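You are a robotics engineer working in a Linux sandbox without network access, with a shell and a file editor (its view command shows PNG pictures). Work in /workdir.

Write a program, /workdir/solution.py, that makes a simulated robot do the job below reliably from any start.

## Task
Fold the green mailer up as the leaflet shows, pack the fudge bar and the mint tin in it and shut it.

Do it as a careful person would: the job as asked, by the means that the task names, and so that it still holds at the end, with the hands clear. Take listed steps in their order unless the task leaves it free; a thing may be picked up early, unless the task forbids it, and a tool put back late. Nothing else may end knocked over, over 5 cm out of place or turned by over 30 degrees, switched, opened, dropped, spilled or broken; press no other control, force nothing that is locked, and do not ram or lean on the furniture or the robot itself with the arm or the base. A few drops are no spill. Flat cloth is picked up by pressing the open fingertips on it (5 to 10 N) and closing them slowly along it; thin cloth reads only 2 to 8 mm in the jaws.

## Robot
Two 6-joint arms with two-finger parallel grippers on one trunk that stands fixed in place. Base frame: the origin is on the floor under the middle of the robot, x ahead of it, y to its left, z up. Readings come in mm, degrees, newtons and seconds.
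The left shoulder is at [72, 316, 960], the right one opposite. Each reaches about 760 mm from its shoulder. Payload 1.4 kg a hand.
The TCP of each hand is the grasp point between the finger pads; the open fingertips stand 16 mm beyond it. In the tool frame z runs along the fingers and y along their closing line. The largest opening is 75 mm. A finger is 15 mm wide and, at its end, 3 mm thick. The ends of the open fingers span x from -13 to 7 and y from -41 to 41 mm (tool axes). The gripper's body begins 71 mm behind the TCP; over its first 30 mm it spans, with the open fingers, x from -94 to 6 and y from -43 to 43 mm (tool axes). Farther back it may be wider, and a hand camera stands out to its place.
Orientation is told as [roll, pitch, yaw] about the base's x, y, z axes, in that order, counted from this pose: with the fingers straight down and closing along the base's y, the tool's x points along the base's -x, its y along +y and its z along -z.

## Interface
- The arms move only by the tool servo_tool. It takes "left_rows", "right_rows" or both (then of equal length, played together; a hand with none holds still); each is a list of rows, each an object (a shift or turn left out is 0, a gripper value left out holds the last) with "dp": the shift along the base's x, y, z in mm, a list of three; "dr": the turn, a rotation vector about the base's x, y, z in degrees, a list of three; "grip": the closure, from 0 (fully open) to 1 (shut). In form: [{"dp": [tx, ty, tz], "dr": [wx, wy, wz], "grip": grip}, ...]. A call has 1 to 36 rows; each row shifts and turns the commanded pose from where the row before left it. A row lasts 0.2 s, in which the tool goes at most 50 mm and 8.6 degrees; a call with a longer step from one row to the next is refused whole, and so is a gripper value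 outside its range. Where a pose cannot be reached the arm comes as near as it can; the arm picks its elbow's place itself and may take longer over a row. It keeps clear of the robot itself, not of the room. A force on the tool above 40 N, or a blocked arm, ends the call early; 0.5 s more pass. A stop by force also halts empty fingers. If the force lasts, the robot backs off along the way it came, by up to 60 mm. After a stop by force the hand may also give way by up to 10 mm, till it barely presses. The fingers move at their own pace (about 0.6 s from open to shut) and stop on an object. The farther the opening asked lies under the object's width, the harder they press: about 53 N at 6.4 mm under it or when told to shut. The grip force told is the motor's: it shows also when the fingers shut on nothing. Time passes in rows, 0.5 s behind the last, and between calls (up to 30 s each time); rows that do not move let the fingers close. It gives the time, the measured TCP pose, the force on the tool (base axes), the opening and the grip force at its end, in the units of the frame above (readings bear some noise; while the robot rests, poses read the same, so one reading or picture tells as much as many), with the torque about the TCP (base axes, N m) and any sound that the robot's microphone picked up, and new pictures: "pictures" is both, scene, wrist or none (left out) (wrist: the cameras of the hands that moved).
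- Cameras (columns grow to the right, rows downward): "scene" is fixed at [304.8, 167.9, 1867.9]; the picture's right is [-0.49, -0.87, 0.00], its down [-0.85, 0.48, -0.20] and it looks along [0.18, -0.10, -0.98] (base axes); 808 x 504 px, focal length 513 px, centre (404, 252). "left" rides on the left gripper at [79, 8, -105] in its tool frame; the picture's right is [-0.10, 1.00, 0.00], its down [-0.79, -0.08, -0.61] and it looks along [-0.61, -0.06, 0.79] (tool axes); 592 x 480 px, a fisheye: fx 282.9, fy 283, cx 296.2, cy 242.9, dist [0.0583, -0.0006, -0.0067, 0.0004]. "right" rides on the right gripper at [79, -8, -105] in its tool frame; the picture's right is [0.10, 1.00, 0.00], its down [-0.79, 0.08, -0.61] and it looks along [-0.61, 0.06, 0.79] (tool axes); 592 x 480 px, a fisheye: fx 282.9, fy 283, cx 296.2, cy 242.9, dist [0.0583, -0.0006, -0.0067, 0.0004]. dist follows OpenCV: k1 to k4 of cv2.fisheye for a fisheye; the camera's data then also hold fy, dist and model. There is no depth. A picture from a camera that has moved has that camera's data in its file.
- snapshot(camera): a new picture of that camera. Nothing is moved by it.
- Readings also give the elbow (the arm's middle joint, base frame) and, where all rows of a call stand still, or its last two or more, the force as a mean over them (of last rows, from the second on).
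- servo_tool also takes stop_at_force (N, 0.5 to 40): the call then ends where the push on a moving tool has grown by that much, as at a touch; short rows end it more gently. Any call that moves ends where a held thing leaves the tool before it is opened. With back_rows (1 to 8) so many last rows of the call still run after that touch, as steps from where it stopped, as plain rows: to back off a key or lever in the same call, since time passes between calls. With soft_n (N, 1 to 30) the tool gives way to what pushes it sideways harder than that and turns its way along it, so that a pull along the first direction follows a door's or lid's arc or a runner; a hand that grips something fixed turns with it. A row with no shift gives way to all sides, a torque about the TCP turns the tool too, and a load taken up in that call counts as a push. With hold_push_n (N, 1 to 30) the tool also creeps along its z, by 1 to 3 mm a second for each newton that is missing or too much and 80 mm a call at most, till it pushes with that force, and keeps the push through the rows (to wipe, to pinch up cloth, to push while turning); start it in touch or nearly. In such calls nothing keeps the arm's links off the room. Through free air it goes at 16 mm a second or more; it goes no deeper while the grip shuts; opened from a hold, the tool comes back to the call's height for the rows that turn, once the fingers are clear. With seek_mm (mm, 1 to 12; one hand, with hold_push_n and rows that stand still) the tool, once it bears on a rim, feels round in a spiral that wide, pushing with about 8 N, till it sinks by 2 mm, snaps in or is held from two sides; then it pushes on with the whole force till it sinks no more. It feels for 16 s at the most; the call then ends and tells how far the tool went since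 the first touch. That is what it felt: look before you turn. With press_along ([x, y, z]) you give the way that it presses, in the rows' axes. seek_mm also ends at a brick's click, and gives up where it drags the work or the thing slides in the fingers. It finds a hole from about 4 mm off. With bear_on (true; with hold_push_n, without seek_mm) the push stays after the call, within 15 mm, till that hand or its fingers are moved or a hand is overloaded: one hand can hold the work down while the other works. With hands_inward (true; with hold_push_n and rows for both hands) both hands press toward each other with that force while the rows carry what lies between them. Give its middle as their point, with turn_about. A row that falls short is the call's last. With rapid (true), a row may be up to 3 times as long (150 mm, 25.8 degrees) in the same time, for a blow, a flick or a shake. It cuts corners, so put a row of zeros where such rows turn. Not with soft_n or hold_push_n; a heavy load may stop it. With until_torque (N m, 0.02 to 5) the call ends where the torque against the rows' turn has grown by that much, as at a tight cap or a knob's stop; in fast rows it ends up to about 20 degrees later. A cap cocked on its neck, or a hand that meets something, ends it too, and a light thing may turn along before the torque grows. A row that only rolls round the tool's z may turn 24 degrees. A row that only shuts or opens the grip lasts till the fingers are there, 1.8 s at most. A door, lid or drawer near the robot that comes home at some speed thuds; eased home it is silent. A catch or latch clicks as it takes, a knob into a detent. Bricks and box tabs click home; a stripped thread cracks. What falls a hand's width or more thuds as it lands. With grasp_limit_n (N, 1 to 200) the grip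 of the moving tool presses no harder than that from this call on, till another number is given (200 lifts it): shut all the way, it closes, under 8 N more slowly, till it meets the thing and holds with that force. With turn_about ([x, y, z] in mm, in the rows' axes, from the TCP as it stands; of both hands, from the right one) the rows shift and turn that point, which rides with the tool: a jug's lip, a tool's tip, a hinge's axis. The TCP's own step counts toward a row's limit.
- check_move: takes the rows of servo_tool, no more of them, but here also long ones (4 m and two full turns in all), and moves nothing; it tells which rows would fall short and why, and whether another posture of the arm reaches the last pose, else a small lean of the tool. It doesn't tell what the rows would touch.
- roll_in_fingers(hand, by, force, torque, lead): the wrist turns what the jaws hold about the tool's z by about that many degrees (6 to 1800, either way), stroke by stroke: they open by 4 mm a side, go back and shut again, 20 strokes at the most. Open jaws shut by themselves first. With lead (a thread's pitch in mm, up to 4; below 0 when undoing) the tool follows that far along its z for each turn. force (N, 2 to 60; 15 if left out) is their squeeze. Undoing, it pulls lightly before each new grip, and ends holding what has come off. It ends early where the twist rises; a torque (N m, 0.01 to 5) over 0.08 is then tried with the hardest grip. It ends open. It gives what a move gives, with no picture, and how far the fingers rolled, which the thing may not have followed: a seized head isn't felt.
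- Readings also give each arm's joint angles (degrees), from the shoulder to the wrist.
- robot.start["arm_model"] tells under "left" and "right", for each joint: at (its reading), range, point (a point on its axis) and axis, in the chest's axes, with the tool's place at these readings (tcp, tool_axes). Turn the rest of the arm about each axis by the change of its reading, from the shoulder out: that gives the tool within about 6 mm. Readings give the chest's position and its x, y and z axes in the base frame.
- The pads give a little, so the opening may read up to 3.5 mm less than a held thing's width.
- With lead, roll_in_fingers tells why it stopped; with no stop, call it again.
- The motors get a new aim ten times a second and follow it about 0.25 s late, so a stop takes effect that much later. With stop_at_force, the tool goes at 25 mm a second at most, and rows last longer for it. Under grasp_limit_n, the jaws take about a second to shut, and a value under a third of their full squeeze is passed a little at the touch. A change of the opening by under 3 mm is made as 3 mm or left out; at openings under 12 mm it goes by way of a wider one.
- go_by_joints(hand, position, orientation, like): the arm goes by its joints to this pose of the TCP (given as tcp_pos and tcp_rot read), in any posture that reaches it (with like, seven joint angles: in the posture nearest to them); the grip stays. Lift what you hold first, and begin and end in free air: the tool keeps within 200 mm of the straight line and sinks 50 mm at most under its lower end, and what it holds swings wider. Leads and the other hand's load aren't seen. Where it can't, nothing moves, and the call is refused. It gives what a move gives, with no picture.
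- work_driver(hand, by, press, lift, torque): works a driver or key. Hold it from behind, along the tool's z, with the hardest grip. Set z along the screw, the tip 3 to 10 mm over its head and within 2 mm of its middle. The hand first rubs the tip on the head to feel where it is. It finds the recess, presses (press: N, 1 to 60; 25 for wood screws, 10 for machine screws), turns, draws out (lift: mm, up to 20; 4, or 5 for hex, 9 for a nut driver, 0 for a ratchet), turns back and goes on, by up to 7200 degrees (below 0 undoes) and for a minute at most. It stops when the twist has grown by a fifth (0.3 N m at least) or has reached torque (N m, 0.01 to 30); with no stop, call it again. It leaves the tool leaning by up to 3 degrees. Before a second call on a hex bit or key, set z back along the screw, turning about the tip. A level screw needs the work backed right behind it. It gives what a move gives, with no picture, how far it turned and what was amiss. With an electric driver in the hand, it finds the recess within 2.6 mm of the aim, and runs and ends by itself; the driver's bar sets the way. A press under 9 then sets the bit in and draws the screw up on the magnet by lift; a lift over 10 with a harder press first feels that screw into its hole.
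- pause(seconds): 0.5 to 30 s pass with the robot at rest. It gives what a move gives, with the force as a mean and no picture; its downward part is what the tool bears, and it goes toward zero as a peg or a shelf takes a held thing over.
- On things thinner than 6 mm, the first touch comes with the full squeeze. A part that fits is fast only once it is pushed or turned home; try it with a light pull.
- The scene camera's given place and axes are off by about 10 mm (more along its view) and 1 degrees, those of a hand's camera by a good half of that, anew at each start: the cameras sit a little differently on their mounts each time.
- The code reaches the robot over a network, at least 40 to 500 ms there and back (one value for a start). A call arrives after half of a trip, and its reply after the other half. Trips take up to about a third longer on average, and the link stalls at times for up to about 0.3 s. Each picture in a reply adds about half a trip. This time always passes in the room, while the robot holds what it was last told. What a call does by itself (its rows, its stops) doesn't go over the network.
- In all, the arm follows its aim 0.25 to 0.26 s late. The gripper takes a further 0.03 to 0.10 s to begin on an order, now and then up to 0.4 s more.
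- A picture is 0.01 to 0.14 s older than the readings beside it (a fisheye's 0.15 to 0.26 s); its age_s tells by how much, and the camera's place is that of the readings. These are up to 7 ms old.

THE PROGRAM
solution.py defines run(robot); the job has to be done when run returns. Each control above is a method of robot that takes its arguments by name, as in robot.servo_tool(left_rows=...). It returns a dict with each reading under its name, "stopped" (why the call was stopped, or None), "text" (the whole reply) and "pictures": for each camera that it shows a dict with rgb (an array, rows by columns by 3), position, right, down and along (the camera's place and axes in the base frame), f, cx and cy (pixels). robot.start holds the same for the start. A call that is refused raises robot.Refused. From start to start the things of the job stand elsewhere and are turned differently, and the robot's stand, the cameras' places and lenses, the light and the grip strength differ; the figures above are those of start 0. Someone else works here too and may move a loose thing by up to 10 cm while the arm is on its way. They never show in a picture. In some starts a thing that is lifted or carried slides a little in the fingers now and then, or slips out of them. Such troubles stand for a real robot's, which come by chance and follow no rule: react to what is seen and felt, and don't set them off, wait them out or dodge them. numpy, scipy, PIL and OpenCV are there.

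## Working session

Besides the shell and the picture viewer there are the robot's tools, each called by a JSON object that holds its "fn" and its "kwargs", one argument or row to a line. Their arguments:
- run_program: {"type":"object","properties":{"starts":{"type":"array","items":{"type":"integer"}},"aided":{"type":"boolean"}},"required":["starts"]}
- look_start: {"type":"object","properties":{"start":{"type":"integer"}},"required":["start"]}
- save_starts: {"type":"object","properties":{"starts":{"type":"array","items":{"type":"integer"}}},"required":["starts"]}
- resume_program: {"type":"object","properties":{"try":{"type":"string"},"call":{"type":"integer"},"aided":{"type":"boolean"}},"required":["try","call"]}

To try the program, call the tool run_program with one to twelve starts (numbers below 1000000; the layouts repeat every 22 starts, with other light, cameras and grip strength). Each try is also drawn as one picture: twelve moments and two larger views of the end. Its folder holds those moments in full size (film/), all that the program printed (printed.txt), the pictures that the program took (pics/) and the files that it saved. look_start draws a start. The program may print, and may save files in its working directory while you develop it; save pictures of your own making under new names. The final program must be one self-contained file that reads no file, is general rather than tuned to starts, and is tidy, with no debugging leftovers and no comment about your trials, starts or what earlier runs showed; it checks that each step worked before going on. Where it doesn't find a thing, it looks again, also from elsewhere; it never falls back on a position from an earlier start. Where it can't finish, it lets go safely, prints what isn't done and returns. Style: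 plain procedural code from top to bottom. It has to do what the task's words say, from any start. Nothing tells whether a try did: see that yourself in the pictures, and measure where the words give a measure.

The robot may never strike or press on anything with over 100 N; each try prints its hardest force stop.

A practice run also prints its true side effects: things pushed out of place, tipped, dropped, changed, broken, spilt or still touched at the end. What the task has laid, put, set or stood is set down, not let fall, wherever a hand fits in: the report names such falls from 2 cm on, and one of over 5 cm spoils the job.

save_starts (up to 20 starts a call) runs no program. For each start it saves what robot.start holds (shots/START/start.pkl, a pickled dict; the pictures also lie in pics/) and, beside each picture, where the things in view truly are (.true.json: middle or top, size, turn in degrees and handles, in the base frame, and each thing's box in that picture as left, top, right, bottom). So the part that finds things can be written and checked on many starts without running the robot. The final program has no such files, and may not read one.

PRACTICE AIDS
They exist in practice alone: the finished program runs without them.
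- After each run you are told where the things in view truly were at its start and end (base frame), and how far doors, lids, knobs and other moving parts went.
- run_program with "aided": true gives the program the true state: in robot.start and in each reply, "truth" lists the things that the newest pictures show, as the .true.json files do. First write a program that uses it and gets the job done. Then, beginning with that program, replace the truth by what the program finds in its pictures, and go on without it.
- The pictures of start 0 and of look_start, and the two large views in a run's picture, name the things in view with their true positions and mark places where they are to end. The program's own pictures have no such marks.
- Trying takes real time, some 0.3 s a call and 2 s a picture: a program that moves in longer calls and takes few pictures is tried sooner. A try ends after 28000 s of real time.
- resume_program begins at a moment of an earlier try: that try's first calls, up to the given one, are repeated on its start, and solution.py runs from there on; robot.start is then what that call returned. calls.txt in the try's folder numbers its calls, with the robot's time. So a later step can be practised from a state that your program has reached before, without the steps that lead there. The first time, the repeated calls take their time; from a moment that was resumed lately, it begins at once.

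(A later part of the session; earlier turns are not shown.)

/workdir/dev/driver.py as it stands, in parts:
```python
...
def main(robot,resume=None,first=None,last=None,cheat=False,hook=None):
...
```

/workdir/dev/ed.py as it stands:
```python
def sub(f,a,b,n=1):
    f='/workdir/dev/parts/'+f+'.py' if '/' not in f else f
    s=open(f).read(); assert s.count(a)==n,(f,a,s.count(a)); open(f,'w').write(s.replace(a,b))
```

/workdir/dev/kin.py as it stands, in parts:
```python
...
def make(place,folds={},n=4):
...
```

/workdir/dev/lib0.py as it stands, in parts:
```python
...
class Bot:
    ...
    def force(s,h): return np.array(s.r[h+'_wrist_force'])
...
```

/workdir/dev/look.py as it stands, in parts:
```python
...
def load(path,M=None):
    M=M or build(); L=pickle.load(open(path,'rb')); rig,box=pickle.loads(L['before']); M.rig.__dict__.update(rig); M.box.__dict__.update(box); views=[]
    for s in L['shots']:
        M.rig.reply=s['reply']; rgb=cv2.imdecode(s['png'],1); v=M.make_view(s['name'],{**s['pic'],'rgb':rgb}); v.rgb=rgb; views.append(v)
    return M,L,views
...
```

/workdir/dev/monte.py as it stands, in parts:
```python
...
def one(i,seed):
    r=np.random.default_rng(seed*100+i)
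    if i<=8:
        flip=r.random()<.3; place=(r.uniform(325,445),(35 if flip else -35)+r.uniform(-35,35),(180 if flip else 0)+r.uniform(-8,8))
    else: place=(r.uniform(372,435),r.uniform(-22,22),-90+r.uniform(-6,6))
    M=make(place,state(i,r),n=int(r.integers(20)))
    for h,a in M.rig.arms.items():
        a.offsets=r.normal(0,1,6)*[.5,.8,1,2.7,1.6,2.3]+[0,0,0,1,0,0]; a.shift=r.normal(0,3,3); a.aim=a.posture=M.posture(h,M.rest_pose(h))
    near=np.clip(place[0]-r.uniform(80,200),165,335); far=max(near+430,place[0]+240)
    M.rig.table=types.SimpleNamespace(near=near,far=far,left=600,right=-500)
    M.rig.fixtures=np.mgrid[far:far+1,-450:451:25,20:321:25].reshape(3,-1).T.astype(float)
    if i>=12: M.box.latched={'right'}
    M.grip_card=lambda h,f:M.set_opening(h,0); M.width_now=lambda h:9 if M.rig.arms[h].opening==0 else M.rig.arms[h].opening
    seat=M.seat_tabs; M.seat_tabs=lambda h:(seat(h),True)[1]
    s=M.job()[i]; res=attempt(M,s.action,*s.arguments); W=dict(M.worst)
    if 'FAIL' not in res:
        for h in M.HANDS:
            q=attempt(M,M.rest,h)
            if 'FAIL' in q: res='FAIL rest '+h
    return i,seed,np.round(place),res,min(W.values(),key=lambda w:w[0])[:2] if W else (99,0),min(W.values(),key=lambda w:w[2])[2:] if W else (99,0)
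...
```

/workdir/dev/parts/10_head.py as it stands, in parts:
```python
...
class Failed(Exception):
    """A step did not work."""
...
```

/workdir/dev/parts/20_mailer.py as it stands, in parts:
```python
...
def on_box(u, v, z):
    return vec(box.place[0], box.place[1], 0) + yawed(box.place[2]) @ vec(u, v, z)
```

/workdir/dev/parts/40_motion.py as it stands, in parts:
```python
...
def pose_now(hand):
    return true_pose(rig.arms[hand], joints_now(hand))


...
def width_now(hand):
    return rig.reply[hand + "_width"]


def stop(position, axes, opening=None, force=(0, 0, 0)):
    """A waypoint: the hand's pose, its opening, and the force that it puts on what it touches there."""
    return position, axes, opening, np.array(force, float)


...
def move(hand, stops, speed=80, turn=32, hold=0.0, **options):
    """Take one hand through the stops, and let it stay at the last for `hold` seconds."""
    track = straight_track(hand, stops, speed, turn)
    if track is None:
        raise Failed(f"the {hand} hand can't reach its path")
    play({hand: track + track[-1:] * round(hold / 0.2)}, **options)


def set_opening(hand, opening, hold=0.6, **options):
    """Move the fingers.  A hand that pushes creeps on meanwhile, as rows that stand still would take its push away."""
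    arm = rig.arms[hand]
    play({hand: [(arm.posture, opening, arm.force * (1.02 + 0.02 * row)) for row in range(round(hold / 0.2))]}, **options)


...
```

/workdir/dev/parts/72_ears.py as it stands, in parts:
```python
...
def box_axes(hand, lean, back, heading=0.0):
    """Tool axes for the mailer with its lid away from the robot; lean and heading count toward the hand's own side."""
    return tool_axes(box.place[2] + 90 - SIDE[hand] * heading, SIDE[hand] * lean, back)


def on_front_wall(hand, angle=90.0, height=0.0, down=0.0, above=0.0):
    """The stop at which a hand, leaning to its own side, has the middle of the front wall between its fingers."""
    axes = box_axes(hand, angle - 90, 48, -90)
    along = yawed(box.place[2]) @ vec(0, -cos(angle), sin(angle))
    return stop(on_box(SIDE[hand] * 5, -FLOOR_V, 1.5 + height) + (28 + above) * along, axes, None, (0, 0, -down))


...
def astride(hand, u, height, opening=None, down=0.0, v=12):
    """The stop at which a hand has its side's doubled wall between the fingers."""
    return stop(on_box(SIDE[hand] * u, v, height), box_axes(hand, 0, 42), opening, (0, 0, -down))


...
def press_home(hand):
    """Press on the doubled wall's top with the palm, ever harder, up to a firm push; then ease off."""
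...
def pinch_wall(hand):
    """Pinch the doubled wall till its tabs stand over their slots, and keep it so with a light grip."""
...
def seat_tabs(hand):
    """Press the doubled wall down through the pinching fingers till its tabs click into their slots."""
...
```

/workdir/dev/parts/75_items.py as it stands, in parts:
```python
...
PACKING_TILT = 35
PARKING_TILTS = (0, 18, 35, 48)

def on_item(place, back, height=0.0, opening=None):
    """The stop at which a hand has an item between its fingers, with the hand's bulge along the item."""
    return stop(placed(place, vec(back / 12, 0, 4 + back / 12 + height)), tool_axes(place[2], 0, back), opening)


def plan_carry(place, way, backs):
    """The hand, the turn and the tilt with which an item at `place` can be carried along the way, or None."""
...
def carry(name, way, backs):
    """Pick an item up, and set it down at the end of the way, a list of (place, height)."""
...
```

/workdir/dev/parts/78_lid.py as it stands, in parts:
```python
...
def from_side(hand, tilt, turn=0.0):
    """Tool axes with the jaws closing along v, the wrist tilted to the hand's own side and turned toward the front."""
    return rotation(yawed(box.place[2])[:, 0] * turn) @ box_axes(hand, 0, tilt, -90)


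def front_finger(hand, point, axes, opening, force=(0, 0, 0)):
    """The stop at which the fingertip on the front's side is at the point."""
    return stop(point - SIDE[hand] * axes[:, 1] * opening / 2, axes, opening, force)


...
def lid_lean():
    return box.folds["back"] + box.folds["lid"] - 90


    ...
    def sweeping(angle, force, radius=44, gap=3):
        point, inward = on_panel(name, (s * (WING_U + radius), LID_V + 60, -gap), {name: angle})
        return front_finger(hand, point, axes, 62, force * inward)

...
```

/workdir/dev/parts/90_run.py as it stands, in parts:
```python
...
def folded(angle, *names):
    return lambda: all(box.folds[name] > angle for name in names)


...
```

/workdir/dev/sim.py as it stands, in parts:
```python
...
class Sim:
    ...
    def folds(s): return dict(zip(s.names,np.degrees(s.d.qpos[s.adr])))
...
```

```bash
cd /workdir && python3 - <<'EOF'
import sys; sys.path.insert(0,'/workdir/dev')
from ed import sub
sub('40_motion','''    """Open the fingers round what they hold, setting an item down first."""
    arm, width = rig.arms[hand], width_now(hand)
    position, axes = pose_now(hand)
''','''    """Stop pushing and open the fingers round what they hold, setting an item down first."""
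    arm, width = rig.arms[hand], width_now(hand)
    position, axes = pose_now(hand)
    if arm.force.any():
        move(hand, [stop(position, axes)], hold=0.2)
''')
sub('72_ears','''has the middle of the front wall between its fingers."""
    axes = box_axes(hand, angle - 90, 48, -90)''','''has the middle of the front wall between its fingers.
    Lifted by `height`, the mailer's far side rises the most."""
    axes = box_axes(hand, angle - 90, 48 + height / 6, -90)''')
sub('72_ears','on_front_wall(holder, 90, 20)','on_front_wall(holder, 90, 24)')
sub('72_ears','stop(*on_front_wall(hand, angle, above=60)[:2], 40)','stop(*on_front_wall(hand, angle, above=60)[:2], 56)')
sub('72_ears','''    angle = box.folds["front"]
    travel''','''    angle = min(box.folds["front"], 90)
    travel''')
sub('72_ears','''    if width_now(hand) > 9.5:
''','''    if width_now(hand) < 7:
        raise Failed(f"the {hand} wall isn't between the fingers")
    if width_now(hand) > 9.5:
''')
sub('72_ears','''    clicks = rig.clicks
    for _ in range(4):
        pinch_wall(hand)
        move(hand, [astride(hand, 90, 8, down=4, v=24)], 30)
        press_home(hand)
        set_opening(hand, 16)
        press_home(hand)
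        if rig.clicks > clicks:
            break
        move(hand, [astride(hand, 90, 20)], 60)
    move(hand, [astride(hand, 90, 12, 26, v=22), astride(hand, 90, 30, 36), astride(hand, 90, 95, v=-15)], 100)
    return rig.clicks > clicks
''','''    clicks = rig.clicks
    for _ in range(4):
        try:
            pinch_wall(hand)
            move(hand, [astride(hand, 90, 8, down=4, v=24)], 30)
            press_home(hand)
            set_opening(hand, 16)
            press_home(hand)
        finally:
            if rig.clicks > clicks:
                box.latched.add(hand)
                box.folds.update(front=90, back=90)
        if hand in box.latched:
            break
        move(hand, [astride(hand, 90, 20)], 60)
    move(hand, [astride(hand, 90, 12, 26, v=22), astride(hand, 90, 30, 36), astride(hand, 90, 95, v=-15)], 100)
''')
sub('72_ears','''    if seat_tabs(hand):
        box.latched.add(hand)
        box.folds.update(front=90, back=90)
''','''    seat_tabs(hand)
''')
sub('78_lid','[sweeping(a, 0) for a in (130, 110, 90, 65)]','[sweeping(a, 0, 35) for a in (130, 110, 90, 60)]')
sub('90_run','folded(84, hand + " wing")','folded(91, hand + " wing")')
EOF
sed -n '/def room_beside_work/,$p' dev/parts/75_items.py | head -5; for s in 6; do awk '/^-- 1 /{p=1} /^-- 2 /{p=0} p' runs/063_start$s/log.txt | grep -E "LOCATE|PRINT|PREG" | cut -c1-170; done; grep -h "PREGRASP" runs/05[78]*/log.txt runs/063*/log.txt | awk '{print $3,$5,$7,$9}' | tr '\n' ';'
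```

```text
def room_beside_work(name, place):
    """How far an item at this place keeps from where the blank and the low parts of the hands will move."""
    points, xs = item_points(name, place)[:, :2], sorted([sideways_place()[0], facing_place()[0]])
    way = np.vstack([mailer_points(step, box.folds)[::3, :2] for step in way_between(box.place, sideways_place(), 8)])
    from_hands = np.maximum(np.abs(points[:, 1]) - 362, np.maximum(xs[0] - 60 - points[:, 0], points[:, 0] - xs[1] - 130))
60 PREGRASP mint tin 289,-164,11 was 329,-119,12 true 295,-165,11
PRINT While putting the mint tin aside: the mint tin is no longer where it was.
66 LOCATE n=3 cpu1 443,129,-144 err 0.2,-0.1,-0.0  mint 292,-165,11 err -2.9,-0.6,0.3 share 0.97 
68 PREGRASP mint tin 288,-165,10 was 292,-165,11 true 295,-165,11
79 LOCATE n=3 cpu1 443,129,-144 err 0.2,-0.1,-0.0  mint 354,-438,0 err -6.6,-0.6,-0.6 share 0.96 
fudge 403,412,73 401,410,73 400,410,73;mint 345,-438,-0 352,-440,-0 350,-435,-1;fudge 271,332,-16 274,332,-16 275,332,164;mint 357,-279,-88 361,-278,-88 360,-278,-88;fudge 307,235,3 312,234,3 315,233,3;mint 528,-315,23 530,-314,22 527,-315,23;fudge 377,237,28 375,235,28 374,233,-152;fudge 424,335,-3 429,335,-2 431,332,-3;mint 447,-337,-56 450,-338,-57 447,-337,124;mint 560,-140,36 562,-140,36 561,-138,36;fudge 519,557,43 520,551,44 518,551,43;mint 346,-402,-0 349,-400,-1 353,-398,0;mint 533,-158,26 538,-157,26 535,-156,26;fudge 303,247,-16 307,245,-16 307,244,164;mint 392,-196,-6 395,-197,-6 398,-196,-6;fudge 498,413,-67 499,410,-66 501,407,113;mint 400,-292,-2 401,-290,-1 399,-290,177;fudge 348,439,-0 352,436,-0 353,436,-181;mint 345,-440,-0 346,-439,-1 345,-434,-181;fudge 388,321,-58 391,320,-58 391,319,122;mint 559,-316,68 559,-312,69 558,-311,69;fudge 375,237,28 375,235,28 375,233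,-152;fudge 353,441,0 351,434,-1 349,432,180;mint 562,-415,32 562,-403,32 564,-403,-147;mint 380,-153,63 387,-152,63 386,-149,63;fudge 464,390,68 466,386,67 462,386,68;mint 515,-184,32 520,-183,31 520,-179,32;fudge 447,400,31 446,395,29 448,396,-151;mint 319,-226,-97 321,-225,82 318,-223,-98;fudge 430,398,-38 437,392,-38 436,389,142;mint 366,-340,72 365,-336,73 363,-337,-108;fudge 322,319,-74 323,317,-74 322,316,-74;mint 289,-164,11 329,-119,12 295,-165,11;mint 288,-165,10 292,-165,11 295,-165,11;fudge 347,438,-1 349,435,-0 349,435,-0;mint 350,-441,0 359,-441,0 361,-437,1;fudge 451,249,-78 454,249,-78 453,247,-77;mint 322,-384,-93 324,-386,-94 327,-386,-94;fudge 342,438,-1 351,437,-0 350,438,-1;mint 314,-379,5 355,-443,-1 311,-355,5;
```

```bash
cd /workdir && python3 - <<'EOF'
import sys; sys.path.insert(0,'/workdir/dev')
from ed import sub
sub('75_items','''    carry(name, [(beside, 16), (beside, 82), (goal, 82), (goal, floor)], [PACKING_TILT])
''','''    way = [(beside, 16), (beside, 82), (goal, 82), (goal, floor)]
    if plan_carry(rig.items[name], way, [PACKING_TILT]):
        carry(name, way, [PACKING_TILT])
    else:
        handy = vec(*on_box(side * 260, 4, 0)[:2], beside[2])
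        carry(name, [(handy, 16), (handy, 0)], PARKING_TILTS)
''')
sub('75_items','''beside the other one if that is in already."""''','''beside the other one if that is in already.  An item that no hand can take
    in the grip needed for that is laid within easy reach instead."""''')
EOF
cat > /tmp/t5.py <<'EOF'
import sys; sys.path.insert(0,'/workdir/dev')
import numpy as np, kin
from multiprocessing import Pool
M=kin.make((400,0,-90))
def row(x):
    out=[]
    for y in (-100,-200,-300,-400,-500,-600):
        s=''
        for yaw in (0,30,60,90,120,150):
            c=M.plan_carry(np.array([x,y,yaw],float),[(np.array([370,-440,0.]),0)],TILTS)
            s+='.' if c is None else str(TILTS.index(c[2]))
        out.append(s)
    return '%d '%x+' '.join(out)
TILTS=(0,18,35,48,-15)
with Pool(2) as p:
    for r in p.map(row,(200,230,260,290,320,520,560,600,640,680)): print(r)
EOF
export OMP_NUM_THREADS=1 OPENBLAS_NUM_THREADS=1; python3 /tmp/t5.py; python3 - <<'EOF'
import json
for n in range(20):
    T=[]
    for c in('scene','left','right'): T+=json.load(open(f'/workdir/shots/{n}/pics/000_{c}.true.json'))['things']
    T={t['name']:[round(x) for x in (*t['centre'][:2],t['yaw'])] for t in T if 'yaw' in t and 'centre' in t}
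    print(n,T['fudge bar'],T['mint tin'],end='; ')
EOF
```

```text
200 44...4 44...4 44...4 44...4 44...4 440444
230 444144 444144 444144 444144 444444 410044
260 440144 440144 440144 440144 444144 001000
290 440104 441104 441104 441104 401104 011100
320 001110 001110 001110 001110 011110 111110
520 111111 111111 111111 111111 111111 12.211
560 1112.1 111211 111011 111211 11.211 23.322
600 222..2 112.21 112.21 112.21 22..22 2...22
640 223..3 222..2 223.32 22..22 23..32 3...33
680 33.... 223..3 22...2 23..32 3....3 .....3
0 [556, 480, -37] [545, -157, 26]; 1 [277, 330, 164] [360, -280, -88]; 2 [475, 385, 67] [527, -181, 31]; 3 [442, 396, -150] [320, -225, -97]; 4 [496, 361, 72] [425, -365, 31]; 5 [443, 392, 143] [378, -335, -107]; 6 [330, 312, -75] [332, -123, 11]; 7 [431, 329, -3] [452, -339, 124]; 8 [448, 249, -77] [318, -384, -94]; 9 [523, 551, 43] [565, -138, 36]; 10 [411, 405, 73] [389, -255, -39]; 11 [311, 246, 164] [428, -488, -123]; 12 [542, 503, -158] [392, -195, -7]; 13 [503, 413, 114] [412, -285, 178]; 14 [308, 233, 3] [522, -315, 23]; 15 [399, 317, 122] [565, -313, 69]; 16 [380, 235, -153] [563, -403, -148]; 17 [381, 483, 41] [389, -149, 63]; 18 [490, 452, 18] [320, -186, -49]; 19 [378, 290, 132] [559, -205, 85]; 
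```

```bash
cd /workdir && python3 - <<'EOF'
import sys; sys.path.insert(0,'/workdir/dev')
from ed import sub
sub('75_items','PARKING_TILTS = (0, 18, 35, 48)','PARKING_TILTS = (-15, 0, 18, 35, 48)')
sub('75_items','4 + back / 12 + height','4 + abs(back) / 12 + height')
sub('/workdir/dev/monte.py','r.uniform(372,435),r.uniform(-22,22),-90+r.uniform(-6,6)','r.uniform(375,420),r.uniform(-18,18),-90+r.uniform(-5,5)')
sub('/workdir/dev/monte.py','r.uniform(325,445)','r.uniform(330,445)')
for f in('monte','dryjob'): sub(f'/workdir/dev/{f}.py','seat=M.seat_tabs; M.seat_tabs=lambda h:(seat(h),True)[1]','seat=M.seat_tabs; M.seat_tabs=lambda h:(M.box.latched.add(h),seat(h))')
EOF
export OMP_NUM_THREADS=1 OPENBLAS_NUM_THREADS=1; time python3 dev/monte.py 40 5 6 7 8 11 15 16 17; cat > solution.py <<'EOF'
import sys; sys.path.insert(0,'/workdir/dev')
import driver
def run(robot): driver.main(robot)
EOF
cp solution.py dev/stub.py
```

```text
step 5 fails 0 / 40
   joint 4l4[437, 20, 182] 9r4[439, -12, -6] 10r4[436, -61, -3] 10r4[433, -30, 7]
   guard 33@1162[384, -2, -7] 39@1162[439, -12, -6] 46@1162[358, 0, -4] 48@1162[414, -16, -5] 49@1169[339, -24, -6] 50@1161[338, -62, 7] n<2: 0
step 6 fails 0 / 40
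   joint 10l4[412, -32, -8] 12r4[432, 44, 188] 13r4[426, 25, 188] 14l4[380, -6, -5]
   guard 38@1187[354, 6, 173] 38@1195[437, 41, 178] 39@1187[339, -38, 4] 44@1199[333, -47, -5] 44@1199[353, -2, -5] 45@1199[410, -23, -5] n<2: 0
step 7 fails 0 / 40
   joint 6l4[347, -68, 3] 6l4[350, -35, 6] 7l4[335, -66, 5] 11l4[383, -45, 7]
   guard 2@1215[385, -35, 4] 5@1215[422, -65, 7] 7@1215[347, -68, 3] 10@1213[335, -66, 5] 13@1215[427, 21, 182] 14@1215[374, -23, 3] n<2: 0
step 8 fails 0 / 40
   joint 8r4[404, 4, 181] 10l4[427, -14, -6] 13r4[348, 28, 183] 14r4[437, 62, 175]
   guard 16@1232[331, -13, 0] 18@1232[344, -28, -7] 27@1235[346, -42, 2] 27@1232[413, -58, -4] 30@1231[440, -46, 4] 32@1235[333, -18, 5] n<2: 0
step 11 fails 0 / 40
   joint 17r4[380, 14, -85] 18r4[409, -18, -89] 18r4[384, -1, -90] 18r4[382, -12, -90]
   guard 4@1339[418, -2, -92] 8@1339[397, -2, -94] 9@1340[410, -14, -88] 13@1339[410, 4, -93] 13@1340[405, -9, -91] 14@1340[395, -4, -93] n<2: 0
step 15 fails 1 / 40 (2, [416.0, -16.0, -85.0], 'FAIL[1579, 441]')
   joint 8l4[389, 17, -92] 10l4[403, 16, -94] 10r4[409, 6, -87] 11r4[404, -14, -85]
   guard 25@1581[405, -15, -85] 31@1581[401, 14, -92] 31@1581[385, 5, -92] 33@1581[395, 9, -89] 34@1582[404, 17, -87] 38@1581[410, 14, -92] n<2: 0
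step 16 fails 0 / 40
   joint 12l4[415, 1, -93] 15r4[407, -3, -90] 15l4[393, 13, -90] 16l4[413, -17, -94]
   guard 30@1583[407, -3, -90] 31@1581[410, -2, -91] 34@1581[383, -6, -93] 36@1581[385, 17, -89] 37@1581[420, -16, -85] 38@1581[415, 1, -93] n<2: 0
step 17 fails 0 / 40
   joint 8r4[376, 18, -94] 8r4[382, -17, -91] 9r4[417, -11, -85] 10r4[385, -12, -89]
   guard 61@1603[376, 18, -94] 62@1603[385, 3, -92] 62@1603[377, 10, -89] 65@1603[376, -10, -91] 68@1603[386, 5, -93] 68@1603[387, 10, -89] n<2: 0
real	6m22.654s
user	11m31.925s
sys	0m32.696s
```

```bash
cd /workdir && python3 - <<'EOF'
import sys; sys.path.insert(0,'/workdir/dev')
from ed import sub
sub('78_lid','''    name, s, axes = hand + " wing", SIDE[hand], from_side(hand, 62, lid_lean())
''','''    name, s = hand + " wing", SIDE[hand]
''')
sub('78_lid','return front_finger(hand, point, axes, 62, force * inward)','return front_finger(hand, point, from_side(hand, 62, lid_lean() + max(0, 8 - angle / 5)), 62, force * inward)')
sub('78_lid','{})[0], axes, opening)','{})[0], from_side(hand, 62, lid_lean()), opening)')
EOF
export OMP_NUM_THREADS=1 OPENBLAS_NUM_THREADS=1; python3 dev/monte.py 16 15
```

```text
step 15 fails 0 / 16
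   joint 13l4[407, 4, -90] 16r4[416, -16, -85] 16r4[409, 6, -87] 16r6[410, 8, -87]
   guard 25@1581[405, -15, -85] 31@1581[401, 14, -92] 31@1581[385, 5, -92] 34@1582[404, 17, -87] 38@1581[410, 14, -92] 40@1581[420, -6, -91] n<2: 0
```

{"fn": "run_program", "kwargs": {
  "starts": [3,8,13,22,24,40],
  "aided": true
}}

```text
start 3: the program ran to its end; ended at 846 s after 436 calls; force stops 0; side effects: none; picture: runs/066_start3/film.png
truly, at the start (base frame, mm): green mailer middle [312.0, 98.0, 741.0], turned -96.0 degrees; fudge bar middle [442.0, 396.0, 749.0], turned -150.0 degrees; green mailer inside top [316.0, 98.0, 743.0], turned -96.0 degrees; mint tin middle [320.0, -225.0, 749.0], turned -97.0 degrees; green mailer right outer wall middle [298.0, -26.0, 741.0], turned to -0.0 degrees (shut 90.0, open 0.0); green mailer right wall top middle [294.0, -60.0, 741.0], turned to 0.0 degrees (shut 90.0, open 0.0); green mailer right front ear middle [213.0, -6.0, 741.0], turned to -0.0 degrees (shut 90.0, open 0.0); green mailer right inner wall middle [290.0, -94.0, 741.0], turned to 0.0 degrees (shut 90.0, open 0.0); green mailer right back ear middle [385.0, -25.0, 741.0], turned to 0.0 degrees (shut 90.0, open 0.0); green mailer front wall middle [225.0, 108.0, 741.0], turned to 0.0 degrees (shut 90.0, open 0.0); green mailer left wall top middle [330.0, 257.0, 741.0], turned to 0.0 degrees (shut 90.0, open 0.0); green mailer left outer wall middle [326.0, 223.0, 741.0], turned to -0.0 degrees (shut 90.0, open 0.0); green mailer left inner wall middle [334.0, 291.0, 741.0], turned to 0.0 degrees (shut 90.0, open 0.0); green mailer left back ear middle [411.0, 203.0, 741.0], turned to 0.0 degrees (shut 90.0, open 0.0); green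 mailer back wall middle [400.0, 89.0, 741.0], turned to -0.0 degrees (shut 90.0, open 0.0); green mailer left front ear middle [239.0, 222.0, 741.0], turned to -0.0 degrees (shut 90.0, open 0.0)
truly, at the end (base frame, mm): green mailer middle [402.0, 9.0, 741.0], turned -91.0 degrees; chocolate mousse middle [250.0, -550.0, 769.0], turned -90.0 degrees; green mailer left wall top middle [404.0, 99.0, 805.0], turned to 88.6 degrees (shut 90.0, open 0.0); green mailer left outer wall middle [404.0, 103.0, 773.0], turned to 89.6 degrees (shut 90.0, open 0.0); green mailer right wall top middle [400.0, -81.0, 805.0], turned to 88.1 degrees (shut 90.0, open 0.0); green mailer left inner wall middle [404.0, 95.0, 774.0], turned to 90.7 degrees (shut 90.0, open 0.0); green mailer left lid wing middle [404.0, 87.0, 779.0], turned to 100.1 degrees (shut 90.0, open 0.0); green mailer right outer wall middle [400.0, -84.0, 773.0], turned to 89.6 degrees (shut 90.0, open 0.0); green mailer right inner wall middle [400.0, -77.0, 774.0], turned to 91.2 degrees (shut 90.0, open 0.0); green mailer right lid wing middle [401.0, -69.0, 779.0], turned to 100.6 degrees (shut 90.0, open 0.0); pistachio mousse middle [250.0, -625.0, 769.0], turned -90.0 degrees; green mailer front wall middle [345.0, 10.0, 773.0], turned to 89.3 degrees (shut 90.0, open 0.0); green mailer tuck flap middle [348.0, 10.0, 772.0], turned to 88.3 degrees (shut 90.0, open 0.0); green mailer lid middle [402.0, 9.0, 802.0], turned to 91.3 degrees (shut 90.0, open 0.0); red napkin middle [441.0, -650.0, 762.0], its own corners [[364.0, -672.0, 745.0], [433.0, -744.0, 741.0], [516.0, -736.0, 772.0], [359.0, -536.0, 744.0]], 18% lying open; green mailer back wall middle [458.0, 8.0, 773.0], turned to 91.1 degrees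 (shut 90.0, open 0.0)
truly, parts that move: green mailer right outer wall turns from 90 (shut) to 0 (open) degrees: -0 at the start, -0 to 90.4 on the way, 89.6 at the end; green mailer right wall top turns from 90 (shut) to 0 (open) degrees: 0 at the start, 0 to 94.8 on the way, 88.1 at the end; green mailer right front ear turns from 90 (shut) to 0 (open) degrees: -0 at the start, -8.1 to 159.6 on the way, 89.5 at the end; green mailer right inner wall turns from 90 (shut) to 0 (open) degrees: 0 at the start, 0 to 109.8 on the way, 91.2 at the end; green mailer right back ear turns from 90 (shut) to 0 (open) degrees: 0 at the start, -29.8 to 149.7 on the way, 89.5 at the end; green mailer front wall turns from 90 (shut) to 0 (open) degrees: 0 at the start, 0 to 138.8 on the way, 89.3 at the end; green mailer left wall top turns from 90 (shut) to 0 (open) degrees: 0 at the start, -0.2 to 89.4 on the way, 88.6 at the end; green mailer left outer wall turns from 90 (shut) to 0 (open) degrees: -0 at the start, -0 to 90.4 on the way, 89.6 at the end
The mailer is folded, packed and shut.

start 8: the program ran to its end; ended at 796 s after 392 calls; force stops 0; side effects: none; picture: runs/066_start8/film.png
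truly, at the start (base frame, mm): green mailer middle [483.0, -111.0, 741.0], turned -1.0 degrees; fudge bar middle [448.0, 249.0, 749.0], turned -77.0 degrees; green mailer inside top [483.0, -107.0, 743.0], turned -1.0 degrees; mint tin middle [318.0, -384.0, 749.0], turned -94.0 degrees; green mailer left front ear middle [367.0, -196.0, 741.0], turned to -0.0 degrees (shut 90.0, open 0.0); green mailer left wall top middle [323.0, -108.0, 741.0], turned to 0.0 degrees (shut 90.0, open 0.0); green mailer left inner wall middle [289.0, -108.0, 741.0], turned to 0.0 degrees (shut 90.0, open 0.0); green mailer left outer wall middle [358.0, -109.0, 741.0], turned to -0.0 degrees (shut 90.0, open 0.0); green mailer front wall middle [482.0, -199.0, 741.0], turned to 0.0 degrees (shut 90.0, open 0.0); green mailer left back ear middle [369.0, -23.0, 741.0], turned to 0.0 degrees (shut 90.0, open 0.0); green mailer back wall middle [484.0, -23.0, 741.0], turned to -0.0 degrees (shut 90.0, open 0.0); green mailer right front ear middle [597.0, -199.0, 741.0], turned to -0.0 degrees (shut 90.0, open 0.0); green mailer left lid wing middle [381.0, 65.0, 741.0], turned to 0.0 degrees (shut 90.0, open 0.0); green mailer right outer wall middle [608.0, -113.0, 741.0], turned to -0.0 degrees (shut 90.0, open 0.0); green mailer lid middle [486.0, 63.0, 741.0], turned to -0.0 degrees (shut 90.0, open 0.0); green mailer right wall top middle [643.0, -114.0, 741.0], turned to 0.0 degrees (shut 90.0, open 0.0)
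truly, at the end (base frame, mm): green mailer middle [396.0, 4.0, 741.0], turned -90.0 degrees; green mailer left wall top middle [395.0, 94.0, 805.0], turned to 89.8 degrees (shut 90.0, open 0.0); green mailer right wall top middle [397.0, -86.0, 805.0], turned to 89.0 degrees (shut 90.0, open 0.0); green mailer left outer wall middle [395.0, 98.0, 773.0], turned to 89.6 degrees (shut 90.0, open 0.0); green mailer right outer wall middle [397.0, -89.0, 773.0], turned to 89.6 degrees (shut 90.0, open 0.0); green mailer left inner wall middle [395.0, 91.0, 774.0], turned to 89.5 degrees (shut 90.0, open 0.0); green mailer left lid wing middle [396.0, 82.0, 779.0], turned to 100.5 degrees (shut 90.0, open 0.0); green mailer right inner wall middle [397.0, -82.0, 774.0], turned to 90.4 degrees (shut 90.0, open 0.0); green mailer right lid wing middle [398.0, -74.0, 779.0], turned to 100.1 degrees (shut 90.0, open 0.0); green mailer lid middle [396.0, 4.0, 802.0], turned to 91.4 degrees (shut 90.0, open 0.0); green mailer front wall middle [339.0, 4.0, 773.0], turned to 89.4 degrees (shut 90.0, open 0.0); green mailer tuck flap middle [342.0, 4.0, 772.0], turned to 88.2 degrees (shut 90.0, open 0.0); green mailer back wall middle [452.0, 5.0, 773.0], turned to 91.0 degrees (shut 90.0, open 0.0); chocolate mousse middle [300.0, -700.0, 769.0], turned -90.0 degrees
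truly, parts that move: green mailer left front ear turns from 90 (shut) to 0 (open) degrees: -0 at the start, -11.6 to 161 on the way, 89.5 at the end; green mailer left wall top turns from 90 (shut) to 0 (open) degrees: 0 at the start, -0.1 to 89.9 on the way, 89.8 at the end; green mailer left inner wall turns from 90 (shut) to 0 (open) degrees: 0 at the start, 0 to 107.9 on the way, 89.5 at the end; green mailer left outer wall turns from 90 (shut) to 0 (open) degrees: -0 at the start, -0 to 90.4 on the way, 89.6 at the end; green mailer front wall turns from 90 (shut) to 0 (open) degrees: 0 at the start, 0 to 140.5 on the way, 89.4 at the end; green mailer left back ear turns from 90 (shut) to 0 (open) degrees: 0 at the start, -43.8 to 157.8 on the way, 89.5 at the end; green mailer back wall turns from 90 (shut) to 0 (open) degrees: -0 at the start, -0 to 152.4 on the way, 91 at the end; green mailer right front ear turns from 90 (shut) to 0 (open) degrees: -0 at the start, -11.6 to 161.9 on the way, 89.5 at the end
The mailer is folded, packed and shut.

start 13: the program ran to its end; ended at 800 s after 418 calls; force stops 0; side effects: none; picture: runs/066_start13/film.png
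truly, at the start (base frame, mm): green mailer middle [401.0, 46.0, 741.0], turned -73.0 degrees; fudge bar middle [503.0, 413.0, 749.0], turned 114.0 degrees; green mailer inside top [405.0, 47.0, 743.0], turned -73.0 degrees; mint tin middle [412.0, -285.0, 749.0], turned 178.0 degrees; green mailer right front ear middle [351.0, -89.0, 741.0], turned to -0.0 degrees (shut 90.0, open 0.0); green mailer front wall middle [317.0, 21.0, 741.0], turned to 0.0 degrees (shut 90.0, open 0.0); green mailer right outer wall middle [437.0, -74.0, 741.0], turned to -0.0 degrees (shut 90.0, open 0.0); green mailer right wall top middle [446.0, -108.0, 741.0], turned to 0.0 degrees (shut 90.0, open 0.0); green mailer right inner wall middle [456.0, -140.0, 741.0], turned to 0.0 degrees (shut 90.0, open 0.0); green mailer left front ear middle [285.0, 131.0, 741.0], turned to -0.0 degrees (shut 90.0, open 0.0); green mailer right back ear middle [517.0, -40.0, 741.0], turned to 0.0 degrees (shut 90.0, open 0.0); green mailer left outer wall middle [365.0, 166.0, 741.0], turned to -0.0 degrees (shut 90.0, open 0.0); green mailer back wall middle [486.0, 71.0, 741.0], turned to -0.0 degrees (shut 90.0, open 0.0); green mailer left inner wall middle [346.0, 232.0, 741.0], turned to 0.0 degrees (shut 90.0, open 0.0); green mailer left wall top middle [355.0, 199.0, 741.0], turned to 0.0 degrees (shut 90.0, open 0.0); green mailer left back ear middle [451.0, 181.0, 741.0], turned to 0.0 degrees (shut 90.0, open 0.0)
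truly, at the end (base frame, mm): green mailer right wall top middle [409.0, -85.0, 805.0], turned to 88.0 degrees (shut 90.0, open 0.0); green mailer left wall top middle [407.0, 95.0, 805.0], turned to 89.0 degrees (shut 90.0, open 0.0); green mailer right outer wall middle [409.0, -88.0, 773.0], turned to 89.6 degrees (shut 90.0, open 0.0); green mailer left outer wall middle [407.0, 99.0, 773.0], turned to 89.6 degrees (shut 90.0, open 0.0); green mailer right inner wall middle [409.0, -81.0, 774.0], turned to 91.3 degrees (shut 90.0, open 0.0); green mailer right lid wing middle [410.0, -73.0, 779.0], turned to 100.1 degrees (shut 90.0, open 0.0); green mailer left inner wall middle [407.0, 92.0, 774.0], turned to 90.3 degrees (shut 90.0, open 0.0); green mailer left lid wing middle [408.0, 83.0, 779.0], turned to 100.1 degrees (shut 90.0, open 0.0); chocolate mousse middle [350.0, -650.0, 769.0], turned -90.0 degrees; green mailer lid middle [409.0, 5.0, 802.0], turned to 91.3 degrees (shut 90.0, open 0.0); green mailer front wall middle [351.0, 4.0, 773.0], turned to 89.2 degrees (shut 90.0, open 0.0); green mailer tuck flap middle [354.0, 4.0, 772.0], turned to 88.3 degrees (shut 90.0, open 0.0); green mailer back wall middle [464.0, 6.0, 773.0], turned to 91.1 degrees (shut 90.0, open 0.0); pistachio mousse middle [350.0, -725.0, 769.0], turned -90.0 degrees
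truly, parts that move: green mailer right front ear turns from 90 (shut) to 0 (open) degrees: -0 at the start, -7.9 to 157 on the way, 89.5 at the end; green mailer front wall turns from 90 (shut) to 0 (open) degrees: 0 at the start, 0 to 138.7 on the way, 89.2 at the end; green mailer right outer wall turns from 90 (shut) to 0 (open) degrees: -0 at the start, -0 to 90.4 on the way, 89.6 at the end; green mailer right wall top turns from 90 (shut) to 0 (open) degrees: 0 at the start, 0 to 88.1 on the way, 88 at the end; green mailer right inner wall turns from 90 (shut) to 0 (open) degrees: 0 at the start, 0 to 102.5 on the way, 91.3 at the end; green mailer left front ear turns from 90 (shut) to 0 (open) degrees: -0 at the start, -7.9 to 165.8 on the way, 89.5 at the end; green mailer right back ear turns from 90 (shut) to 0 (open) degrees: 0 at the start, -27.8 to 152.6 on the way, 89.5 at the end; green mailer left outer wall turns from 90 (shut) to 0 (open) degrees: -0 at the start, -0.7 to 90.4 on the way, 89.6 at the end
The mailer is folded, packed and shut.

start 22: the program ran to its end; ended at 595 s after 248 calls; force stops 1, the hardest at 40 N; side effects: favour right side is still touched; favour right inner is still touched; picture: runs/066_start22/film.png
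truly, at the start (base frame, mm): green mailer middle [486.0, 256.0, 741.0], turned -158.0 degrees; fudge bar middle [556.0, 480.0, 749.0], turned -37.0 degrees; green mailer inside top [487.0, 253.0, 743.0], turned -158.0 degrees; mint tin middle [545.0, -157.0, 749.0], turned 26.0 degrees; green mailer right front ear middle [347.0, 295.0, 741.0], turned to -0.0 degrees (shut 90.0, open 0.0); green mailer front wall middle [454.0, 338.0, 741.0], turned to 0.0 degrees (shut 90.0, open 0.0); chocolate mousse middle [400.0, -600.0, 769.0], turned -90.0 degrees; green mailer right outer wall middle [370.0, 210.0, 741.0], turned to -0.0 degrees (shut 90.0, open 0.0); green mailer right wall top middle [337.0, 198.0, 741.0], turned to -0.0 degrees (shut 90.0, open 0.0); green mailer right inner wall middle [305.0, 185.0, 741.0], turned to -0.0 degrees (shut 90.0, open 0.0); green mailer left front ear middle [561.0, 379.0, 741.0], turned to -0.0 degrees (shut 90.0, open 0.0); pistachio mousse middle [400.0, -675.0, 769.0], turned -90.0 degrees; green mailer right back ear middle [411.0, 134.0, 741.0], turned to 0.0 degrees (shut 90.0, open 0.0); green mailer back wall middle [518.0, 174.0, 741.0], turned to -0.0 degrees (shut 90.0, open 0.0); green mailer left outer wall middle [602.0, 302.0, 741.0], turned to -0.0 degrees (shut 90.0, open 0.0); green mailer left wall top middle [634.0, 315.0, 741.0], turned to 0.0 degrees (shut 90.0, open 0.0)
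truly, at the end (base frame, mm): green mailer middle [287.0, -240.0, 909.0], turned -91.0 degrees; fudge bar middle [556.0, 480.0, 749.0], turned -37.0 degrees; green mailer inside top [291.0, -240.0, 907.0], turned -91.0 degrees; mint tin middle [400.0, -346.0, 749.0], turned 0.0 degrees; green mailer right inner wall middle [313.0, -327.0, 932.0], turned to 109.4 degrees (shut 90.0, open 0.0); green mailer right outer wall middle [311.0, -334.0, 931.0], turned to 89.9 degrees (shut 90.0, open 0.0); green mailer right front ear middle [290.0, -330.0, 956.0], turned to 89.5 degrees (shut 90.0, open 0.0); green mailer right wall top middle [336.0, -330.0, 951.0], turned to 70.7 degrees (shut 90.0, open 0.0); green mailer right back ear middle [335.0, -331.0, 904.0], turned to 89.5 degrees (shut 90.0, open 0.0); green mailer front wall middle [275.0, -239.0, 974.0], turned to 86.7 degrees (shut 90.0, open 0.0); green mailer back wall middle [350.0, -241.0, 882.0], turned to 82.5 degrees (shut 90.0, open 0.0); green mailer right lid wing middle [422.0, -347.0, 930.0], turned to 1.3 degrees (shut 90.0, open 0.0); green mailer lid middle [423.0, -241.0, 928.0], turned to 0.6 degrees (shut 90.0, open 0.0); green mailer left front ear middle [291.0, -153.0, 954.0], turned to 97.3 degrees (shut 90.0, open 0.0); green mailer left back ear middle [337.0, -151.0, 902.0], turned to 90.1 degrees (shut 90.0, open 0.0); green mailer tuck flap middle [493.0, -241.0, 973.0], turned to 1.1 degrees (shut 90.0, open 0.0)
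truly, parts that move: green mailer right front ear turns from 90 (shut) to 0 (open) degrees: -0 at the start, -9.9 to 153.5 on the way, 89.5 at the end; green mailer front wall turns from 90 (shut) to 0 (open) degrees: 0 at the start, 0 to 139.7 on the way, 86.7 at the end; green mailer right outer wall turns from 90 (shut) to 0 (open) degrees: -0 at the start, -0.2 to 90.1 on the way, 89.9 at the end; green mailer right wall top turns from 90 (shut) to 0 (open) degrees: -0 at the start, -0 to 86.6 on the way, 70.7 at the end; green mailer right inner wall turns from 90 (shut) to 0 (open) degrees: -0 at the start, -0 to 111 on the way, 109.4 at the end; green mailer left front ear turns from 90 (shut) to 0 (open) degrees: -0 at the start, -9.9 to 168.7 on the way, 97.3 at the end; green mailer right back ear turns from 90 (shut) to 0 (open) degrees: 0 at the start, -34.3 to 149.3 on the way, 89.5 at the end; green mailer back wall turns from 90 (shut) to 0 (open) degrees: -0 at the start, -0 to 149.9 on the way, 82.5 at the end
While rolling the right wall in: a move was cut short: stopped in row 2 (right hand): the force on the tool passed its limit at 40 N (the readings are from after the stop); the commanded pose is now the measured one.
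Stopped: the mailer doesn't show as it should. Not done: rolling the right wall in, rolling the left wall in, packing the fudge bar, packing the mint tin, folding the right wing, folding the left wing, folding the tuck, shutting the lid

start 24: the program ran to its end; ended at 931 s after 439 calls; force stops 0; side effects: none; picture: runs/066_start24/film.png
truly, at the start (base frame, mm): green mailer middle [416.0, 110.0, 741.0], turned -80.0 degrees; fudge bar middle [475.0, 385.0, 749.0], turned 67.0 degrees; green mailer inside top [420.0, 111.0, 743.0], turned -80.0 degrees; mint tin middle [527.0, -181.0, 749.0], turned 31.0 degrees; green mailer left inner wall middle [381.0, 301.0, 741.0], turned to 0.0 degrees (shut 90.0, open 0.0); green mailer left wall top middle [387.0, 267.0, 741.0], turned to 0.0 degrees (shut 90.0, open 0.0); green mailer left outer wall middle [394.0, 233.0, 741.0], turned to -0.0 degrees (shut 90.0, open 0.0); green mailer left front ear middle [310.0, 208.0, 741.0], turned to -0.0 degrees (shut 90.0, open 0.0); green mailer left back ear middle [481.0, 239.0, 741.0], turned to 0.0 degrees (shut 90.0, open 0.0); green mailer right front ear middle [351.0, -19.0, 741.0], turned to -0.0 degrees (shut 90.0, open 0.0); green mailer left lid wing middle [569.0, 245.0, 741.0], turned to 0.0 degrees (shut 90.0, open 0.0); green mailer front wall middle [330.0, 94.0, 741.0], turned to 0.0 degrees (shut 90.0, open 0.0); green mailer right outer wall middle [439.0, -13.0, 741.0], turned to -0.0 degrees (shut 90.0, open 0.0); green mailer right wall top middle [445.0, -47.0, 741.0], turned to 0.0 degrees (shut 90.0, open 0.0); green mailer back wall middle [503.0, 126.0, 741.0], turned to -0.0 degrees (shut 90.0, open 0.0);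 green mailer right inner wall middle [451.0, -81.0, 741.0], turned to 0.0 degrees (shut 90.0, open 0.0)
truly, at the end (base frame, mm): green mailer left wall top middle [406.0, 93.0, 805.0], turned to 88.8 degrees (shut 90.0, open 0.0); green mailer right wall top middle [404.0, -88.0, 805.0], turned to 87.9 degrees (shut 90.0, open 0.0); green mailer left outer wall middle [406.0, 96.0, 773.0], turned to 89.6 degrees (shut 90.0, open 0.0); green mailer right outer wall middle [404.0, -91.0, 773.0], turned to 89.6 degrees (shut 90.0, open 0.0); green mailer left inner wall middle [406.0, 89.0, 774.0], turned to 90.5 degrees (shut 90.0, open 0.0); green mailer right inner wall middle [404.0, -84.0, 774.0], turned to 91.4 degrees (shut 90.0, open 0.0); green mailer left lid wing middle [407.0, 80.0, 779.0], turned to 100.8 degrees (shut 90.0, open 0.0); green mailer right lid wing middle [405.0, -76.0, 779.0], turned to 98.1 degrees (shut 90.0, open 0.0); chocolate mousse middle [350.0, -600.0, 769.0], turned -90.0 degrees; green mailer front wall middle [348.0, 3.0, 773.0], turned to 89.2 degrees (shut 90.0, open 0.0); green mailer lid middle [405.0, 3.0, 802.0], turned to 91.2 degrees (shut 90.0, open 0.0); green mailer tuck flap middle [351.0, 3.0, 772.0], turned to 88.4 degrees (shut 90.0, open 0.0); pistachio mousse middle [350.0, -675.0, 769.0], turned -90.0 degrees; green mailer back wall middle [461.0, 2.0, 773.0], turned to 91.2 degrees (shut 90.0, open 0.0)
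truly, parts that move: green mailer left inner wall turns from 90 (shut) to 0 (open) degrees: 0 at the start, 0 to 110.8 on the way, 90.5 at the end; green mailer left wall top turns from 90 (shut) to 0 (open) degrees: 0 at the start, 0 to 89.2 on the way, 88.8 at the end; green mailer left outer wall turns from 90 (shut) to 0 (open) degrees: -0 at the start, -0 to 90.4 on the way, 89.6 at the end; green mailer left front ear turns from 90 (shut) to 0 (open) degrees: -0 at the start, -9 to 159.8 on the way, 89.5 at the end; green mailer left back ear turns from 90 (shut) to 0 (open) degrees: 0 at the start, -26.3 to 144.7 on the way, 89.5 at the end; green mailer right front ear turns from 90 (shut) to 0 (open) degrees: -0 at the start, -9 to 155.6 on the way, 89.5 at the end; green mailer left lid wing turns from 90 (shut) to 0 (open) degrees: 0 at the start, 0 to 172 on the way, 100.8 at the end; green mailer front wall turns from 90 (shut) to 0 (open) degrees: 0 at the start, 0 to 139.2 on the way, 89.2 at the end
While rolling the right wall in: a move was cut short: stopped in row 4 (right hand): the held thing left the tool; the commanded pose is now the measured one.
The mailer is folded, packed and shut.

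start 40: the program ran to its end; ended at 768 s after 381 calls; force stops 0; side effects: none; picture: runs/066_start40/film.png
truly, at the start (base frame, mm): green mailer middle [416.0, 43.0, 741.0], turned -22.0 degrees; fudge bar middle [490.0, 452.0, 749.0], turned 18.0 degrees; green mailer inside top [417.0, 47.0, 743.0], turned -22.0 degrees; mint tin middle [320.0, -186.0, 749.0], turned -49.0 degrees; green mailer left back ear middle [342.0, 167.0, 741.0], turned to 0.0 degrees (shut 90.0, open 0.0); green mailer left lid wing middle [384.0, 245.0, 741.0], turned to 0.0 degrees (shut 90.0, open 0.0); green mailer front wall middle [383.0, -38.0, 741.0], turned to 0.0 degrees (shut 90.0, open 0.0); green mailer left front ear middle [276.0, 6.0, 741.0], turned to -0.0 degrees (shut 90.0, open 0.0); green mailer left outer wall middle [300.0, 90.0, 741.0], turned to -0.0 degrees (shut 90.0, open 0.0); green mailer left wall top middle [267.0, 103.0, 741.0], turned to -0.0 degrees (shut 90.0, open 0.0); green mailer back wall middle [449.0, 125.0, 741.0], turned to -0.0 degrees (shut 90.0, open 0.0); green mailer left inner wall middle [236.0, 116.0, 741.0], turned to -0.0 degrees (shut 90.0, open 0.0); green mailer lid middle [481.0, 205.0, 741.0], turned to -0.0 degrees (shut 90.0, open 0.0); green mailer right front ear middle [489.0, -80.0, 741.0], turned to -0.0 degrees (shut 90.0, open 0.0); green mailer tuck flap middle [512.0, 282.0, 741.0], turned to -0.0 degrees (shut 90.0, open 0.0); green mailer right outer wall middle [531.0, -4.0, 741.0], turned to -0.0 degrees (shut 90.0, open 0.0)
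truly, at the end (base frame, mm): chocolate mousse middle [300.0, -550.0, 769.0], turned -90.0 degrees; green mailer left wall top middle [403.0, 96.0, 805.0], turned to 90.0 degrees (shut 90.0, open 0.0); green mailer right wall top middle [394.0, -85.0, 805.0], turned to 87.2 degrees (shut 90.0, open 0.0); green mailer left outer wall middle [403.0, 99.0, 773.0], turned to 89.6 degrees (shut 90.0, open 0.0); green mailer right outer wall middle [394.0, -88.0, 773.0], turned to 89.6 degrees (shut 90.0, open 0.0); green mailer left inner wall middle [403.0, 92.0, 774.0], turned to 89.3 degrees (shut 90.0, open 0.0); green mailer right inner wall middle [394.0, -81.0, 774.0], turned to 92.1 degrees (shut 90.0, open 0.0); green mailer left lid wing middle [403.0, 83.0, 779.0], turned to 100.7 degrees (shut 90.0, open 0.0); green mailer right lid wing middle [396.0, -72.0, 779.0], turned to 100.2 degrees (shut 90.0, open 0.0); pistachio mousse middle [300.0, -625.0, 769.0], turned -90.0 degrees; green mailer front wall middle [342.0, 8.0, 773.0], turned to 89.2 degrees (shut 90.0, open 0.0); green mailer tuck flap middle [345.0, 8.0, 772.0], turned to 88.4 degrees (shut 90.0, open 0.0); green mailer lid middle [399.0, 5.0, 802.0], turned to 91.2 degrees (shut 90.0, open 0.0); green mailer back wall middle [454.0, 3.0, 773.0], turned to 91.2 degrees (shut 90.0, open 0.0); raspberry mousse middle [300.0, -700.0, 769.0], turned -90.0 degrees; red napkin middle [491.0, -650.0, 762.0], its own corners [[414.0, -672.0, 745.0], [484.0, -744.0, 741.0], [566.0, -736.0, 772.0], [409.0, -535.0, 744.0]], 18% lying open
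truly, parts that move: green mailer left back ear turns from 90 (shut) to 0 (open) degrees: 0 at the start, -32.6 to 154.8 on the way, 89.5 at the end; green mailer left lid wing turns from 90 (shut) to 0 (open) degrees: 0 at the start, 0 to 172 on the way, 100.7 at the end; green mailer front wall turns from 90 (shut) to 0 (open) degrees: 0 at the start, -0.3 to 138.6 on the way, 89.2 at the end; green mailer left front ear turns from 90 (shut) to 0 (open) degrees: -0 at the start, -7.6 to 164.9 on the way, 89.5 at the end; green mailer left outer wall turns from 90 (shut) to 0 (open) degrees: -0 at the start, -0 to 90.4 on the way, 89.6 at the end; green mailer left wall top turns from 90 (shut) to 0 (open) degrees: -0 at the start, -0 to 95.8 on the way, 90 at the end; green mailer back wall turns from 90 (shut) to 0 (open) degrees: -0 at the start, -0 to 149.5 on the way, 91.2 at the end; green mailer left inner wall turns from 90 (shut) to 0 (open) degrees: -0 at the start, -0 to 107.8 on the way, 89.3 at the end
The mailer is folded, packed and shut.
```

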